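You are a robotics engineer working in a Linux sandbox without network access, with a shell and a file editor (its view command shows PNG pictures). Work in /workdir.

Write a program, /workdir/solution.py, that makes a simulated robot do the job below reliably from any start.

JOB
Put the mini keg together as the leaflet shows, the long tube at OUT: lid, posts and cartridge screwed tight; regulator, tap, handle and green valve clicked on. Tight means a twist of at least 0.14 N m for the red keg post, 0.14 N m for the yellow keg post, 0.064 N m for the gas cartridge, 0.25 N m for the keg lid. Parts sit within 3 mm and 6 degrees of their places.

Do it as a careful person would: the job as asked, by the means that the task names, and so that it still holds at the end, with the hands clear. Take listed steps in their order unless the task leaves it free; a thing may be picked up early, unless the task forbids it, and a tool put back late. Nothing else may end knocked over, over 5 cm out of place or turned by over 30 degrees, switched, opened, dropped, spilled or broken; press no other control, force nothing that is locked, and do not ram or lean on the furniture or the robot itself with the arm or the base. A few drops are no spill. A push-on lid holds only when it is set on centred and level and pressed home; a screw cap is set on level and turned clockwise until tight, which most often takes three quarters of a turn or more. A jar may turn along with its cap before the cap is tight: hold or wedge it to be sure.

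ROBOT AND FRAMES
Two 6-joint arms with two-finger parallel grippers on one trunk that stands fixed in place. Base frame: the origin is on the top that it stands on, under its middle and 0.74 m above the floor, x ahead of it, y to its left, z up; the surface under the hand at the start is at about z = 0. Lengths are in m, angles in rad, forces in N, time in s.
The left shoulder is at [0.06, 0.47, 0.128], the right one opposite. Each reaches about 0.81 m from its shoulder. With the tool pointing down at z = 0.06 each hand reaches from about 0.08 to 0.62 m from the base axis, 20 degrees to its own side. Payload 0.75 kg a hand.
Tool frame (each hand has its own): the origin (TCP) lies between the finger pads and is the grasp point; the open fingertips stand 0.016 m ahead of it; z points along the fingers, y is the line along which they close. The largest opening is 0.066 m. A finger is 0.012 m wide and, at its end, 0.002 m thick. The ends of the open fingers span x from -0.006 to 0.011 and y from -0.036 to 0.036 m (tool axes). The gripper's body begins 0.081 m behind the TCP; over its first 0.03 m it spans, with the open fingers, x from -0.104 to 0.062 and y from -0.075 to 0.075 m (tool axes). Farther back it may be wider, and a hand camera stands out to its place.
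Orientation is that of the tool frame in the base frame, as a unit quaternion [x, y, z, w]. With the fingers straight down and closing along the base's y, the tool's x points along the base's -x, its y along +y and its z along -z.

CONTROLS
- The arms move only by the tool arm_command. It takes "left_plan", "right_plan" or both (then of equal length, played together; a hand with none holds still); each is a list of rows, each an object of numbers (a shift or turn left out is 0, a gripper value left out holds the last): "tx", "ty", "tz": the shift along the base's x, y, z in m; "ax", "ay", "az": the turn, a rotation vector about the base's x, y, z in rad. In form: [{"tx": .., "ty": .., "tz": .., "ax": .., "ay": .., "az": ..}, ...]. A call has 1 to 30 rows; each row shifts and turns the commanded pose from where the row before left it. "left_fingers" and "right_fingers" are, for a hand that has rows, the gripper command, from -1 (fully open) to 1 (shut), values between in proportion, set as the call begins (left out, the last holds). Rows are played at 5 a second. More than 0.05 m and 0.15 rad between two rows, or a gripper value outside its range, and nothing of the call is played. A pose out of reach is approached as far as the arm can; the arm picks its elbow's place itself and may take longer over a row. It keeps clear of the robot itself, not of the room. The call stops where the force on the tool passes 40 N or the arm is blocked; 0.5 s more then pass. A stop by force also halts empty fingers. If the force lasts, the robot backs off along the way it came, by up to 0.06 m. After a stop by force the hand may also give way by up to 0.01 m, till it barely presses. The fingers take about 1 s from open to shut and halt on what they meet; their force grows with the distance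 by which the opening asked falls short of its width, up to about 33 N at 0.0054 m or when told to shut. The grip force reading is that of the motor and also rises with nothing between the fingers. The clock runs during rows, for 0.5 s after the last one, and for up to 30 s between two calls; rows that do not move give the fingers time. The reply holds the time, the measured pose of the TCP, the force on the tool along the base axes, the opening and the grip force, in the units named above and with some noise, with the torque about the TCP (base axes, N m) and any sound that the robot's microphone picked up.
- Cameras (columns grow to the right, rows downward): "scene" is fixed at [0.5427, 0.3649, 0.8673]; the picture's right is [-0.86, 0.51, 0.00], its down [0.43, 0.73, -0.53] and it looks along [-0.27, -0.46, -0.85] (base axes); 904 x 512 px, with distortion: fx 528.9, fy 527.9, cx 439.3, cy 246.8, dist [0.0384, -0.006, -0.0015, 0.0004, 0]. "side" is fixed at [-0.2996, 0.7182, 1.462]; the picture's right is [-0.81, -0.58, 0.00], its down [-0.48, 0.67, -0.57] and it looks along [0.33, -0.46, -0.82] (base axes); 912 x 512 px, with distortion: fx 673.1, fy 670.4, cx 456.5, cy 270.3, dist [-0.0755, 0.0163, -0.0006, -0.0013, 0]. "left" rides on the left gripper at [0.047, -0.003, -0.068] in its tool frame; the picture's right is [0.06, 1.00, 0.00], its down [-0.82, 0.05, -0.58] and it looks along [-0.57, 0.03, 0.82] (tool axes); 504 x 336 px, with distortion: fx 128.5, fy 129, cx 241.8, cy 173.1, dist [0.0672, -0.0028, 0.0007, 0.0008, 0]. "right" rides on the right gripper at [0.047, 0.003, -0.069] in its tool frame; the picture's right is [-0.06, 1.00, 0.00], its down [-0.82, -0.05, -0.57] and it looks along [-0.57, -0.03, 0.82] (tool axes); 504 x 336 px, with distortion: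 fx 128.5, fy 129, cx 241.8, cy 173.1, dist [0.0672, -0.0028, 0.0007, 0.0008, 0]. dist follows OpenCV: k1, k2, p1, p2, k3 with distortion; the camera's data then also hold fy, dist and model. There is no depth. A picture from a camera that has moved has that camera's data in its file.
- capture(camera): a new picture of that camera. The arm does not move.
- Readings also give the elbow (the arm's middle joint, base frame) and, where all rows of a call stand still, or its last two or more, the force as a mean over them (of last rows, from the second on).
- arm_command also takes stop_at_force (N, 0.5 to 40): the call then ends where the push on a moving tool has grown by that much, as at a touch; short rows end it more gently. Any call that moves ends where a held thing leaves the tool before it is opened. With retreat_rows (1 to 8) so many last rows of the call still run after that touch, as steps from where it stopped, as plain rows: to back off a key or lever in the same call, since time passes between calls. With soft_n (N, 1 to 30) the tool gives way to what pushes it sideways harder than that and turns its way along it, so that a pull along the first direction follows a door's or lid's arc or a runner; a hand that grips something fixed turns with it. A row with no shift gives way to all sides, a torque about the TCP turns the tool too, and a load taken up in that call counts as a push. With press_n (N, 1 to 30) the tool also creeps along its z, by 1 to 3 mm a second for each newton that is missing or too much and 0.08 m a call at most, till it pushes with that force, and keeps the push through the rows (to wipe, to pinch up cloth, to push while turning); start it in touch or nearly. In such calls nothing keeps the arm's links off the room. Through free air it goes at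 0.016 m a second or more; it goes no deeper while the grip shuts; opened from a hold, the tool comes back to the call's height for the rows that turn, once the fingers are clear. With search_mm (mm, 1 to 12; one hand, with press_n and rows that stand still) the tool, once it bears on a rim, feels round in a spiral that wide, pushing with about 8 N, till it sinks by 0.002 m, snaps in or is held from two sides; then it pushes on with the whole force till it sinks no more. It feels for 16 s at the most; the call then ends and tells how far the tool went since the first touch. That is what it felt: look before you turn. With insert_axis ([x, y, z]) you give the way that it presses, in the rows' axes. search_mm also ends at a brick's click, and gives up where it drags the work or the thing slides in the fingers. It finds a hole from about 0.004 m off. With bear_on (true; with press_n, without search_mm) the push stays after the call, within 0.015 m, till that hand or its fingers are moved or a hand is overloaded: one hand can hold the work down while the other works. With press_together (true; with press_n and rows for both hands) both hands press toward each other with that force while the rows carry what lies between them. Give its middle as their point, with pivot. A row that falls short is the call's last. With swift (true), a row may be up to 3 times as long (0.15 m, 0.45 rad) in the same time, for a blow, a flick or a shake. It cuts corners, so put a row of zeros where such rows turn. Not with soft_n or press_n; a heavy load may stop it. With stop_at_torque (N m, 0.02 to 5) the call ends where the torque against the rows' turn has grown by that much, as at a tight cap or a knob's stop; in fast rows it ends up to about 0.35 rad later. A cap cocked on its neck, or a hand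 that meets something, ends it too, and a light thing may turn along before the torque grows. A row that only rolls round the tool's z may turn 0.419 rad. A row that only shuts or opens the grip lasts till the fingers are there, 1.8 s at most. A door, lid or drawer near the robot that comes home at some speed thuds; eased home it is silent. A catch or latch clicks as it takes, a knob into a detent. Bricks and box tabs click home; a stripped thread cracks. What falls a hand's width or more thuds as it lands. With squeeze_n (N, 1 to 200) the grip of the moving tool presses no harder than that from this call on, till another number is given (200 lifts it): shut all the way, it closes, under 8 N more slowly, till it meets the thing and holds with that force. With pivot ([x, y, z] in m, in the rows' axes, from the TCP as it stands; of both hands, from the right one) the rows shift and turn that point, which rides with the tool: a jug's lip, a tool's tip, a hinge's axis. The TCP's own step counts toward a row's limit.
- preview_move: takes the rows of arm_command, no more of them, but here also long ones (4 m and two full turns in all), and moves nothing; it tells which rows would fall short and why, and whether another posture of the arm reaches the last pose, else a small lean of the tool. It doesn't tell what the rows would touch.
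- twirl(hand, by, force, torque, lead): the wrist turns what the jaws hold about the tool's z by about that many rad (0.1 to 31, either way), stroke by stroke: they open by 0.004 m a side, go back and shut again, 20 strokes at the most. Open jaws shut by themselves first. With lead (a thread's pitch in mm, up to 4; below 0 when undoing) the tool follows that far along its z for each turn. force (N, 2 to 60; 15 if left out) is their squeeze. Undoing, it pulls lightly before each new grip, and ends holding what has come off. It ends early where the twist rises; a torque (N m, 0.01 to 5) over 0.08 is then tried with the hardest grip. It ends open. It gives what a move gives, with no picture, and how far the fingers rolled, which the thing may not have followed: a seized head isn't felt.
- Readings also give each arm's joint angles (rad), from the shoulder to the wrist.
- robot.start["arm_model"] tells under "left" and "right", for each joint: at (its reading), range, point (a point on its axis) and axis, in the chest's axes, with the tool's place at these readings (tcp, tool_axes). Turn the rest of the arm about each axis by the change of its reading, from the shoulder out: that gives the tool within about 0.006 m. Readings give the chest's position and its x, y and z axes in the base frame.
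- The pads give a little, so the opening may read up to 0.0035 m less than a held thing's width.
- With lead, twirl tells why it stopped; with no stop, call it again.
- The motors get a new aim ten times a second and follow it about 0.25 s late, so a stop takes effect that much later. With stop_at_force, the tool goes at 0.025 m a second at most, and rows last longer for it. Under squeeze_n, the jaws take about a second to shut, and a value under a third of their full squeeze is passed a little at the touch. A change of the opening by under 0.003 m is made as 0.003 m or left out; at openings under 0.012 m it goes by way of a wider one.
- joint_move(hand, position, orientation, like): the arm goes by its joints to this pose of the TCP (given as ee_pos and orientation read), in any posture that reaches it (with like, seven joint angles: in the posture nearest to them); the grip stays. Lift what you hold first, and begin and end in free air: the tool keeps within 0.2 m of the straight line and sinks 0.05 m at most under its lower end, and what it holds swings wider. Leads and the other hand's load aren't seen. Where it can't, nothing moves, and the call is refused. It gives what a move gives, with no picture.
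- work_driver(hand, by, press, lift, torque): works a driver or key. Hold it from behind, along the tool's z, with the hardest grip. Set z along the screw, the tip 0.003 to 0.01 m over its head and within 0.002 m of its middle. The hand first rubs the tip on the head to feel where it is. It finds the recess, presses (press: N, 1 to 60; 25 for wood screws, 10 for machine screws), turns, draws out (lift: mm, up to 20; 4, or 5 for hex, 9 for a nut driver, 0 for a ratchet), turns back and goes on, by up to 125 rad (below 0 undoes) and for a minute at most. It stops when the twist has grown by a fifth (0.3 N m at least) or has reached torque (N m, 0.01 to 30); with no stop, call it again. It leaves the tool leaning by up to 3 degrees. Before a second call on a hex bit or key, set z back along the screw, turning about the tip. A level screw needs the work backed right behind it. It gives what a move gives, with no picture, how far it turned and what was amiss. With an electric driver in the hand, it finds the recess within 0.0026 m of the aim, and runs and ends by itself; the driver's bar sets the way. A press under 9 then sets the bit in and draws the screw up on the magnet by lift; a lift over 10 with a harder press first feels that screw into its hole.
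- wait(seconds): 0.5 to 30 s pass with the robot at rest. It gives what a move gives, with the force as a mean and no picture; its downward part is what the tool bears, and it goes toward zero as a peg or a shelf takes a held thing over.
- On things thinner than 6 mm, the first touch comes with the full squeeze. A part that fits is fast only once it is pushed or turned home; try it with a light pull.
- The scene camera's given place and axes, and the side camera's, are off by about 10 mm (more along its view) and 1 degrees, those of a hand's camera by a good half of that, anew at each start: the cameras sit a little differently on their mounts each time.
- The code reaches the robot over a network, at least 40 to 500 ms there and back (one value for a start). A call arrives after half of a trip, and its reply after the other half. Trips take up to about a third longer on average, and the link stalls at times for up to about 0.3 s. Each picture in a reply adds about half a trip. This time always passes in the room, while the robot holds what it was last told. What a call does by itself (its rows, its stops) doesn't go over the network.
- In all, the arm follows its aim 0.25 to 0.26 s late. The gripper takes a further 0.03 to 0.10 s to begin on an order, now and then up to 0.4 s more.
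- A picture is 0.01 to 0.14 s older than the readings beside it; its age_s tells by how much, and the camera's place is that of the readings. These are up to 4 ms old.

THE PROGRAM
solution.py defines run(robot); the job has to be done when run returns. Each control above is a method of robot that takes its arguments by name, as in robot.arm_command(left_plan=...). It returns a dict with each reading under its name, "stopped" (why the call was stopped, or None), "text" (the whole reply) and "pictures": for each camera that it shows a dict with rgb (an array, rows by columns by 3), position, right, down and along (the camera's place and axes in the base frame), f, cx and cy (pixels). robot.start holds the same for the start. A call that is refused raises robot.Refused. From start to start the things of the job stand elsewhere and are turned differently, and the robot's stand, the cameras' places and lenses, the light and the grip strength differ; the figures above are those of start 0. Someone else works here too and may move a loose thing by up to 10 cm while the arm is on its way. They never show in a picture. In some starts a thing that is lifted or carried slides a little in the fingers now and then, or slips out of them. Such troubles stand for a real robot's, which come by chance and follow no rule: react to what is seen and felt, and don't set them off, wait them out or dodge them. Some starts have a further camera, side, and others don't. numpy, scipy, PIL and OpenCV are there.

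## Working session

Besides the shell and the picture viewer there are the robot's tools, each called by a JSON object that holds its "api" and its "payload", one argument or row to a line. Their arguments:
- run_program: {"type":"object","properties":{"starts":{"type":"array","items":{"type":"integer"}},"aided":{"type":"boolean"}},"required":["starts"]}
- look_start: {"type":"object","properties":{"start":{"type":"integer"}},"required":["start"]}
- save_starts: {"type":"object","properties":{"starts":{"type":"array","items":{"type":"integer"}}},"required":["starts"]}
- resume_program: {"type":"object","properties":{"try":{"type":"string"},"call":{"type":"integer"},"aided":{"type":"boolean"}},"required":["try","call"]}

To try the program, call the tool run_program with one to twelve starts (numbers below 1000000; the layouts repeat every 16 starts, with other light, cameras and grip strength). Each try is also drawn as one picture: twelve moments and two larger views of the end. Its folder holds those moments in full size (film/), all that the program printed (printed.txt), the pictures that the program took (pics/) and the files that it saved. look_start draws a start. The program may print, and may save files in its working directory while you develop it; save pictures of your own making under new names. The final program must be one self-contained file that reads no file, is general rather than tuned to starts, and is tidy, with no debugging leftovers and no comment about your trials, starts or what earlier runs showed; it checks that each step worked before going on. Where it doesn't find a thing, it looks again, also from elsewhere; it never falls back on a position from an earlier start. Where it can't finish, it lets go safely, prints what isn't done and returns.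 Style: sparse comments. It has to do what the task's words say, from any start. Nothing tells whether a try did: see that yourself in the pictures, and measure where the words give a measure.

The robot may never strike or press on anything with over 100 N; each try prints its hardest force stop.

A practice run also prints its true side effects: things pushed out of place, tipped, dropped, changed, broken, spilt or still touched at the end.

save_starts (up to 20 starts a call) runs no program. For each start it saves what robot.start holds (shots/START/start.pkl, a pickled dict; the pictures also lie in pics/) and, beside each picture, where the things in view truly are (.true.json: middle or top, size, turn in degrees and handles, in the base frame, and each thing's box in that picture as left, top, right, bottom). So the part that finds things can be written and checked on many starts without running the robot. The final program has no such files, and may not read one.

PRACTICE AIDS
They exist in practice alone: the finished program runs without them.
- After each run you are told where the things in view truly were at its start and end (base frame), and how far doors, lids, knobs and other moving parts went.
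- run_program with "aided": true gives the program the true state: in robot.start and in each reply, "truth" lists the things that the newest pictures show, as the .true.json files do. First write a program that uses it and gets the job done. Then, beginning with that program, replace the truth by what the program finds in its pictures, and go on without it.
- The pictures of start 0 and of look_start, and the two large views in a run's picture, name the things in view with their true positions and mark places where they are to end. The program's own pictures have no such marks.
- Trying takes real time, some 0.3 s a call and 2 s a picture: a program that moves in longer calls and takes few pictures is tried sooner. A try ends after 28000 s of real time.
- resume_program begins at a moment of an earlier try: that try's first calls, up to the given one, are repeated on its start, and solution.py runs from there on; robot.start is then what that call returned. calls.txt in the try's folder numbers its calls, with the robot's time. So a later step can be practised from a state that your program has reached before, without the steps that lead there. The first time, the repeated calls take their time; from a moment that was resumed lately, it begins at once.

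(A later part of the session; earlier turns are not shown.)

View /workdir/tmp/a.png

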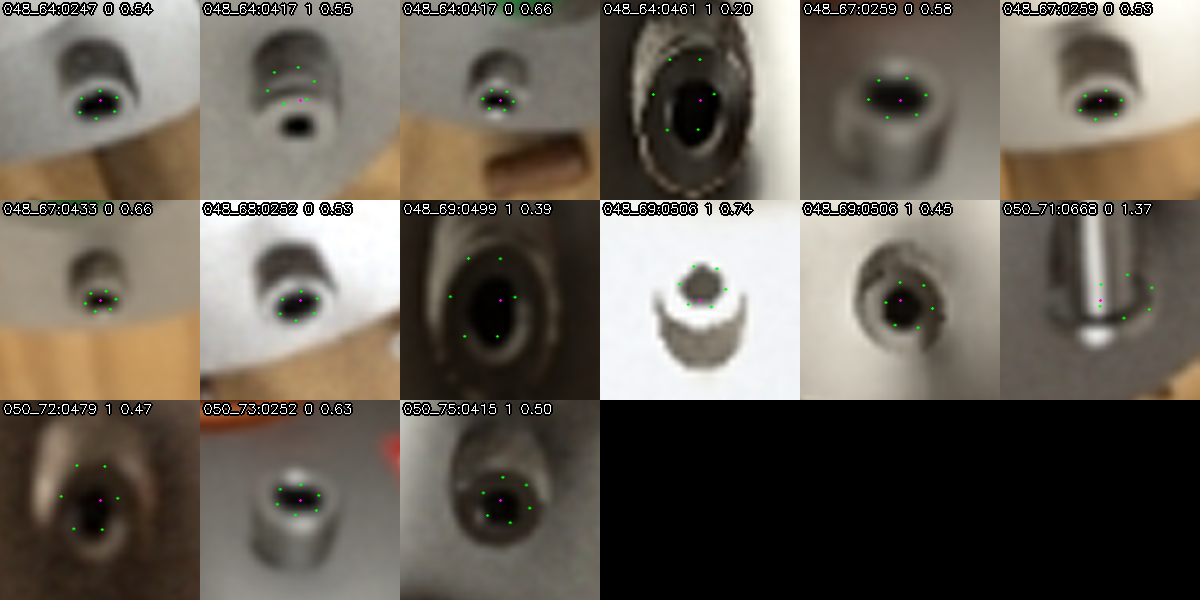

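```bash
cd /workdir && wc -l src/*.py && cat src/00_geometry.py src/10_vision.py
```

```text
   120 src/00_geometry.py
   301 src/10_vision.py
   125 src/20_hand.py
   166 src/30_kinds.py
   357 src/40_arm.py
   109 src/50_find.py
   227 src/55_parts.py
   130 src/60_survey.py
   156 src/65_scene.py
   196 src/70_plan.py
   143 src/80_handle.py
   343 src/85_steps.py
    23 src/90_run.py
  2396 total
"""Puts the mini keg together with two arms, guided by their hand cameras."""
import functools
import itertools

import cv2
import numpy as np
from scipy.spatial import ConvexHull

MM = 1e-3
DEG = np.pi / 180
UP = np.array([0., 0., 1.])
X, Y, Z = range(3)


class Trouble(Exception):
    """A step didn't work out."""


MISHAPS = Trouble, ValueError, IndexError


# ---------------------------------------------------------------- geometry

def norm(v):
    return np.linalg.norm(v, axis=-1)


def unit(v):
    return np.asarray(v, float) / (norm(v)[..., None] + 1e-12)


def wrap(angle):
    return (angle + np.pi) % (2 * np.pi) - np.pi


def turn(axis, angle):
    R = np.zeros(np.shape(angle) + (3, 3))
    i, j = (axis + 1) % 3, (axis + 2) % 3
    R[..., axis, axis] = 1
    R[..., i, i] = R[..., j, j] = np.cos(angle)
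    R[..., j, i] = np.sin(angle)
    R[..., i, j] = -np.sin(angle)
    return R


def rotation(vector):
    return cv2.Rodrigues(np.array(vector, float))[0]


def rotvec(R):
    sine = np.array([R[2, 1] - R[1, 2], R[0, 2] - R[2, 0], R[1, 0] - R[0, 1]]) / 2
    cosine = (np.trace(R) - 1) / 2
    if cosine < -0.9:
        return cv2.Rodrigues(np.array(R))[0].ravel()
    return unit(sine) * np.arctan2(norm(sine), cosine)


def angle_between(a, b):
    return np.arctan2(norm(np.cross(a, b)), np.sum(np.multiply(a, b), -1))


def frame(R=np.eye(3), p=(0., 0., 0.)):
    T = np.zeros(np.broadcast_shapes(np.shape(R)[:-2], np.shape(p)[:-1]) + (4, 4))
    T[..., :3, :3], T[..., :3, 3], T[..., 3, 3] = R, p, 1
    return T


def shift(x=0., y=0., z=0.):
    return frame(p=np.stack(np.broadcast_arrays(x, y, z), -1))


def spin(angle):
    return frame(turn(Z, angle))


def inverse(T):
    R = np.swapaxes(T[..., :3, :3], -1, -2)
    return frame(R, -(R @ T[..., :3, 3:])[..., 0])


def carry(T, points):
    """Points (n x 3, or a single one) taken through one frame or a stack of frames."""
    if np.ndim(points) == 1:
        return T[..., :3, :3] @ np.asarray(points, float) + T[..., :3, 3]
    offset = T[:3, 3] if T.ndim == 2 else T[..., None, :3, 3]
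    return points @ np.swapaxes(T[..., :3, :3], -1, -2) + offset


def nudged(T, step, about):
    """T shifted by step[:3] and turned by step[3:] about a point, all in the outer axes."""
    R = rotation(step[3:])
    return frame(R, about + step[:3] - R @ about) @ T


def difference(A, B, about):
    """The step for which nudged(A, step, about) is B."""
    D = B @ inverse(A)
    return np.r_[carry(D, about) - about, rotvec(D[:3, :3])]


def ring(radius, count, z=0.):
    a = np.arange(count) * 2 * np.pi / count
    return np.stack([radius * np.cos(a), radius * np.sin(a), np.full(count, z)], 1)


def grid(*axes):
    return np.stack(np.meshgrid(*axes, indexing='ij'), -1).reshape(-1, len(axes))


def span(reach, step):
    return np.arange(-round(reach / step), round(reach / step) + 1) * step


def ramp(value, zero, one):
    return np.clip((value - zero) / (one - zero), 0, 1)


def bend(a, b):
    """The least rotation that takes direction a to direction b."""
    return rotation(unit(np.cross(a, b)) * angle_between(a, b))
# ---------------------------------------------------------------- pictures and edge models

class Picture:
    def __init__(self, data):
        self.rgb = data['rgb']
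        self.size = np.array(self.rgb.shape[1::-1])
        self.focal = np.array([data['f'], data.get('fy', data['f'])])
        self.centre = np.array([data['cx'], data['cy']])
        self.dist = data.get('dist', np.zeros(5))
        u, _, v = np.linalg.svd(np.array([data['right'], data['down'], data['along']]).T)
        self.pose = frame(u @ v, data['position'])
        self.free = np.ones(self.rgb.shape[:2], np.uint8)
        self.hands, self.loads = [], []

    @property
    def eye(self):
        return self.pose[:3, 3]

    def pixels(self, Q):
        z = np.maximum(Q[..., 2], 1e-4)
        x, y = np.clip(Q[..., 0] / z, -2.6, 2.6), np.clip(Q[..., 1] / z, -2.6, 2.6)
        k1, k2, p1, p2, k3 = self.dist
        r = x * x + y * y
        u = x * k + 2 * p1 * x * y + p2 * (r + 2 * x * x)
        v = y * k + 2 * p2 * x * y + p1 * (r + 2 * y * y)
        return np.stack([u, v], -1) * self.focal + self.centre

    def project(self, P):
        return self.pixels((P - self.eye) @ self.pose[:3, :3])

    def rays(self, uv):
        Q = np.ones(np.shape(uv)[:-1] + (3,))
        Q[..., :2] = (uv - self.centre) / self.focal
        for _ in range(20):
            Q[..., :2] += 0.7 * (uv - self.pixels(Q)) / self.focal
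        return unit(Q @ self.pose[:3, :3].T)

    def on_level(self, uv, z):
        d = self.rays(uv)
        return self.eye + d * ((z - self.eye[2]) / np.minimum(d[..., 2], -1e-3))[..., None]

    def shows(self, uv):
        inside = ((uv > 3) & (uv < self.size - 4)).all(-1)
        return inside & (sample(self.free, uv, cv2.INTER_NEAREST) > 0)

    @functools.lru_cache(8)
    def gradient(self):
        """Slopes of brightness and colour, along u and along v."""
        r, g, b = cv2.split(cv2.GaussianBlur(self.rgb.astype(np.float32), (0, 0), 0.6))
        F = cv2.merge([(r + g + b) / 120, (r - b) / 40, (2 * g - r - b) / 60])
        return cv2.Scharr(F, -1, 1, 0) / 32, cv2.Scharr(F, -1, 0, 1) / 32

    @functools.lru_cache(24)
    def tint(self):
        """Per pixel: log brightness, redness and yellowness, each against the table's wood."""
        r, g, b = cv2.split(np.log(cv2.GaussianBlur(self.rgb.astype(np.float32), (0, 0), 0.5) + 12))
        image = cv2.merge([(r + g + b) / 3, r - g, g - b])
        uv = self.project(grid(np.arange(0.05, 0.6, 0.01), np.arange(-0.6, 0.33, 0.01), [0]))
        wood = sample(image, uv[self.shows(uv)])
        wood = wood[wood[:, 1] + wood[:, 2] > 0.3]
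        return image - np.float32(np.median(wood, 0) if len(wood) > 50 else [4.9, 0.28, 0.4])

    def slope(self, uv, normal, sign=0):
        """Strength of an edge across normal; with sign, only of one that brightens that way."""
        du, dv = (sample(g, uv) for g in self.gradient())
        across = du * normal[..., :1] + dv * normal[..., 1:]
        along = du * normal[..., 1:] - dv * normal[..., :1]
        strength = np.maximum(norm(across) - 0.7 * norm(along), 0)
        return strength * (sign * across[..., 0] >= 0)


def sample(image, uv, mode=cv2.INTER_LINEAR):
    flat = np.asarray(uv, np.float32).reshape(-1, 2)
    count = len(flat)
    flat = np.resize(flat, (count // 512 + 1, 512, 2))
    out = cv2.remap(image, flat, None, mode, borderMode=cv2.BORDER_REPLICATE)
    return out.reshape((-1,) + image.shape[2:])[:count].reshape(np.shape(uv)[:-1] + image.shape[2:])


class Lathe:
    """A body of revolution. Its profile (r, z in mm) runs up the outside and down any bore.

    The rims listed in soft only show against the background."""

    def __init__(self, profile, colour=None, place=np.eye(4), soft=()):
        self.v = np.array(profile, float) * MM
        self.place, self.colour, self.soft = place, colour, soft
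        self.d = np.diff(self.v, axis=0)
        self.n = unit(self.d[:, ::-1] * [1, -1])
        self.middle = carry(place, [0, 0, self.v[:, 1].mean()])

    def outline(self, eye, step):
        """Points, with their tangents, on the rims and contours that face the eye."""
        c = carry(inverse(self.place), eye)
        rho, phi = np.hypot(c[0], c[1]), np.arctan2(c[1], c[0])
        limit = (self.n * self.v[:-1]).sum(1) - self.n[:, 1] * c[2]
        points, tangents = [np.zeros((0, 3))], [np.zeros((0, 3))]
        for i in np.flatnonzero(self.v[:, 0]):
            way = ring(1, int(np.clip(2 * np.pi * self.v[i, 0] / step, 8, 120)))
            a, b = max(i - 1, 0), min(i, len(self.n) - 1)
            fa, fb = (self.n[k, 0] * (way @ c) > limit[k] for k in (a, b))
            convex = self.n[a, 0] * self.n[b, 1] >= self.n[a, 1] * self.n[b, 0]
            way = way[(fa ^ fb) & convex if i in self.soft else fa | fb if convex else fa & fb]
            points.append(way * self.v[i, 0] + UP * self.v[i, 1])
            tangents.append(way[:, [1, 0, 2]] * [-1, 1, 0])
        for i in range(len(self.n)):
            count = int(norm(self.d[i]) / step + 0.3)
            if not count or abs(limit[i]) >= self.n[i, 0] * rho:
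                continue
            rz = self.v[i] + self.d[i] * (np.arange(count)[:, None] + 0.5) / count
            for a in phi + np.array([1, -1]) * np.arccos(limit[i] / (self.n[i, 0] * rho)):
                plane = np.array([[np.cos(a), np.sin(a), 0], UP])
                points.append(rz @ plane)
                tangents.append(np.tile(unit(self.d[i]) @ plane, (count, 1)))
        return carry(self.place, np.vstack(points)), np.vstack(tangents) @ self.place[:3, :3].T

    def surface(self, step):
        """Evenly spread points of the outer faces, with their normals."""
        points, normals = [], []
        for v, d, n in zip(self.v, self.d, self.n):
            count = int(norm(d) / step) + 1 if n[0] > -0.1 else 0
            for r, z in v + d * (np.arange(count)[:, None] + 0.5) / max(count, 1):
                way = ring(1, int(2 * np.pi * r * norm(d) / count / step ** 2) + 2)
                points.append(way * r + UP * z)
                normals.append(way * n[0] + UP * n[1])
        return carry(self.place, np.vstack(points)), np.vstack(normals) @ self.place[:3, :3].T

    def corners(self, count=12):
        return carry(self.place, np.vstack([ring(r, count, z) for r, z in self.v if r > 0]))

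    def hit(self, eye, rays):
        """How far each ray gets before it meets the body."""
        c, d = carry(inverse(self.place), eye), rays @ self.place[:3, :3]
        (r0, z0), (dr, dz) = self.v[:-1].T, self.d.T
        flat = np.abs(dz) < 1e-7
        k = np.where(flat, 0, dr / np.where(flat, 1, dz))
        dd, cd, cc = (d[:, :2] ** 2).sum(1)[:, None], (d[:, :2] @ c[:2])[:, None], c[:2] @ c[:2]
        e, g = r0 + k * (c[2] - z0), k * d[:, 2:]
        with np.errstate(all='ignore'):
            t = (z0 - c[2]) / d[:, 2:]
            u = (np.sqrt(cc + 2 * t * cd + t * t * dd) - r0) / dr
            best = np.where(flat & (t > 0) & (u >= 0) & (u <= 1), t, np.inf)
            A, B = dd - g * g, cd - e * g
            root = np.sqrt(B * B - A * (cc - e * e))
            for t in ((-B - root) / A, (-B + root) / A):
                u = (c[2] + t * d[:, 2:] - z0) / dz
                best = np.where(~flat & (t > 0) & (u >= 0) & (u <= 1) & (t < best), t, best)
        return best.min(1)


class Lines:
    """Straight edges between corners (mm); they hide nothing."""

    def __init__(self, corners, closed=True):
        self.v = np.array(list(corners) + list(corners[:1] if closed else []), float) * MM
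        self.middle = self.v.mean(0)

    def outline(self, eye, step):
        points, tangents = [], []
        for a, b in zip(self.v, self.v[1:]):
            count = int(np.clip(norm(b - a) / step, 2, 40))
            points.append(a + (b - a) * np.arange(1, count + 1)[:, None] / (count + 1))
            tangents.append(np.tile(unit(b - a), (count, 1)))
        return np.vstack(points), np.vstack(tangents)

    def hit(self, eye, rays):
        return np.full(len(rays), np.inf)


class Hull:
    """The convex body round some points, grown by a margin."""

    def __init__(self, points, margin=0.):
        planes = np.unique(ConvexHull(points).equations.round(6), axis=0)
        self.normals, self.offsets = planes[:, :3], margin - planes[:, 3]

    def hit(self, eye, rays):
        slope = rays @ self.normals.T
        with np.errstate(all='ignore'):
            t = (self.offsets - self.normals @ eye) / slope
        near, far = np.where(slope < 0, t, -np.inf).max(1), np.where(slope >= 0, t, np.inf).min(1)
        return np.where((near < far) & (near > 0), near, np.inf)


class Block(Hull):
    """A box that stands on z = 0 (sizes in mm); the edges of its top are what shows."""

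    def __init__(self, x, y, z):
        super().__init__(grid([-x / 2, x / 2], [-y / 2, y / 2], [0, z]) * MM)
        top = rectangle(0, 0, z, x / 2, y / 2)
        self.middle, self.outline = top.middle, top.outline


def rectangle(x, y, z, half_x, half_y):
    return Lines([(x + a * half_x, y + b * half_y, z) for a, b in ((-1, -1), (1, -1), (1, 1), (-1, 1))])


def hidden(eye, points, blockers):
    """Which points lie behind one of the (bodies, pose) pairs."""
    out = np.zeros(len(points), bool)
    for bodies, T in blockers:
        back = inverse(T)
        origin = carry(back, eye)
        way = carry(back, points) - origin
        for body in bodies:
            out |= body.hit(origin, unit(way)) < norm(way) - 0.6 * MM
    return out


def edge_points(picture, bodies, T, blockers=(), spacing=2.5):
    """The edges of bodies at pose T that the picture can show: points and tangents."""
    eye = carry(inverse(T), picture.eye)
    found = [b.outline(eye, spacing * max(norm(eye - b.middle), 0.03) / picture.focal[0])
             for b in bodies]
    P = carry(T, np.vstack([p for p, _ in found]))
    t = np.vstack([t for _, t in found]) @ T[:3, :3].T
    keep = picture.shows(picture.project(P))
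    P, t = P[keep], t[keep]
    keep = ~hidden(picture.eye, P, [(bodies, T), *blockers, *picture.hands])
    return P[keep], t[keep]


def edge_normals(picture, P, t):
    uv = picture.project(P)
    way = unit(picture.project(P + 1e-4 * t) - uv)
    return uv, way[..., ::-1] * [-1, 1]


def nearest_edges(picture, uv, normal, reach, sign=0):
    """For each point, the offset in pixels to the likeliest edge along its normal, and its strength."""
    s = span(reach + 0.5, 0.5)
    g = picture.slope(uv[:, None] + s[:, None] * normal[:, None], normal[:, None], sign)
    left, mid, right = g[:, :-2], g[:, 1:-1], g[:, 2:]
    peaks = np.where((mid >= left) & (mid > right), mid, 0)
    k = (np.sqrt(peaks) * np.exp(-(s[1:-1] / reach) ** 2)).argmax(1)
    at = np.arange(len(k)), k
    bend = np.minimum(left[at] - 2 * mid[at] + right[at], -1e-9)
    return s[k + 1] + 0.5 * np.clip(0.5 * (left[at] - right[at]) / bend, -0.5, 0.5), peaks[at]


class Match:
    """Model edges set against those of one picture, as a linear problem in the model's pose."""

    def __init__(self, picture, P, t, about, reach, sign=0):
        self.uv, normal = edge_normals(picture, P, t)
        self.offset, strength = nearest_edges(picture, self.uv, normal, reach, sign)
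        self.trust = np.clip(strength / 0.2, 0, 1) ** 2
        self.reach = reach
        pull = np.stack([((picture.project(P + 1e-5 * e) - self.uv) * normal).sum(1) / 1e-5
                         for e in np.eye(3)], 1)
        self.J = np.hstack([pull, np.cross(P - about, pull)])

    def equations(self, step, slack):
        """Normal equations; slack is how far the camera may be off its place (m, rad)."""
        miss = self.offset - self.J @ step
        weight = self.trust / (1 + (miss / (0.3 * self.reach)) ** 2)
        H, b = self.J.T @ (self.J * weight[:, None]), self.J.T @ (weight * self.offset)
        ease = np.linalg.inv(np.eye(6) + H * np.repeat(slack, 3) ** 2)
        return ease @ H, ease @ b

    def support(self, step):
        return self.trust * np.exp(-((self.offset - self.J @ step) / 0.8) ** 2)


class Fit:
    """A pose fitted to edges in one or more pictures.

    edges(picture, T) gives the model's edge points; doubt (6 deviations along axes) is how far
    the pose may stray from T while it turns about the model's point pivot."""

    def __init__(self, pictures, edges, T, pivot, doubt, reaches=(4, 3, 2, 1.5), axes=np.eye(3),
                 slack=(0, 0), sign=0, start=None):
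        basis = np.kron(np.eye(2), axes)
        prior = basis @ np.diag(1 / np.square(doubt)) @ basis.T
        self.pose = T if start is None else start
        for reach in reaches:
            about = carry(self.pose, pivot)
            matches = [Match(p, *edges(p, self.pose), about, reach, sign) for p in pictures]
            home, step = difference(self.pose, T, about), np.zeros(6)
            for _ in range(5):
                self.H, b = (sum(e) for e in zip(*(m.equations(step, slack) for m in matches)))
                step = np.linalg.solve(self.H + prior, b + prior @ home)
            self.pose = nudged(self.pose, step, about)
        self.about = carry(self.pose, pivot)
        self.alone = nudged(self.pose, np.linalg.solve(self.H + prior / 100, b - self.H @ step),
                            self.about)
        self.spread = np.sqrt(np.diag(np.linalg.inv(self.H + prior)))
        support = np.concatenate([m.support(step) for m in matches])
        self.count = len(support)
        self.score = support.sum() / (self.count + 5)


def likeliest(pictures, edges, T, moves, count=3, sign=0):
    """Of the poses moves @ T, those that bring the most edges onto edges in the pictures."""
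    score = np.zeros(len(moves))
    for picture in pictures:
        P, t = edges(picture, T)
        uv, normal = edge_normals(picture, carry(moves, P), t @ np.swapaxes(moves[:, :3, :3], 1, 2))
        score += (np.minimum(picture.slope(uv, normal, sign), 0.3) * picture.shows(uv)).sum(1)
    return moves[np.argsort(-score)[:count]] @ T
```

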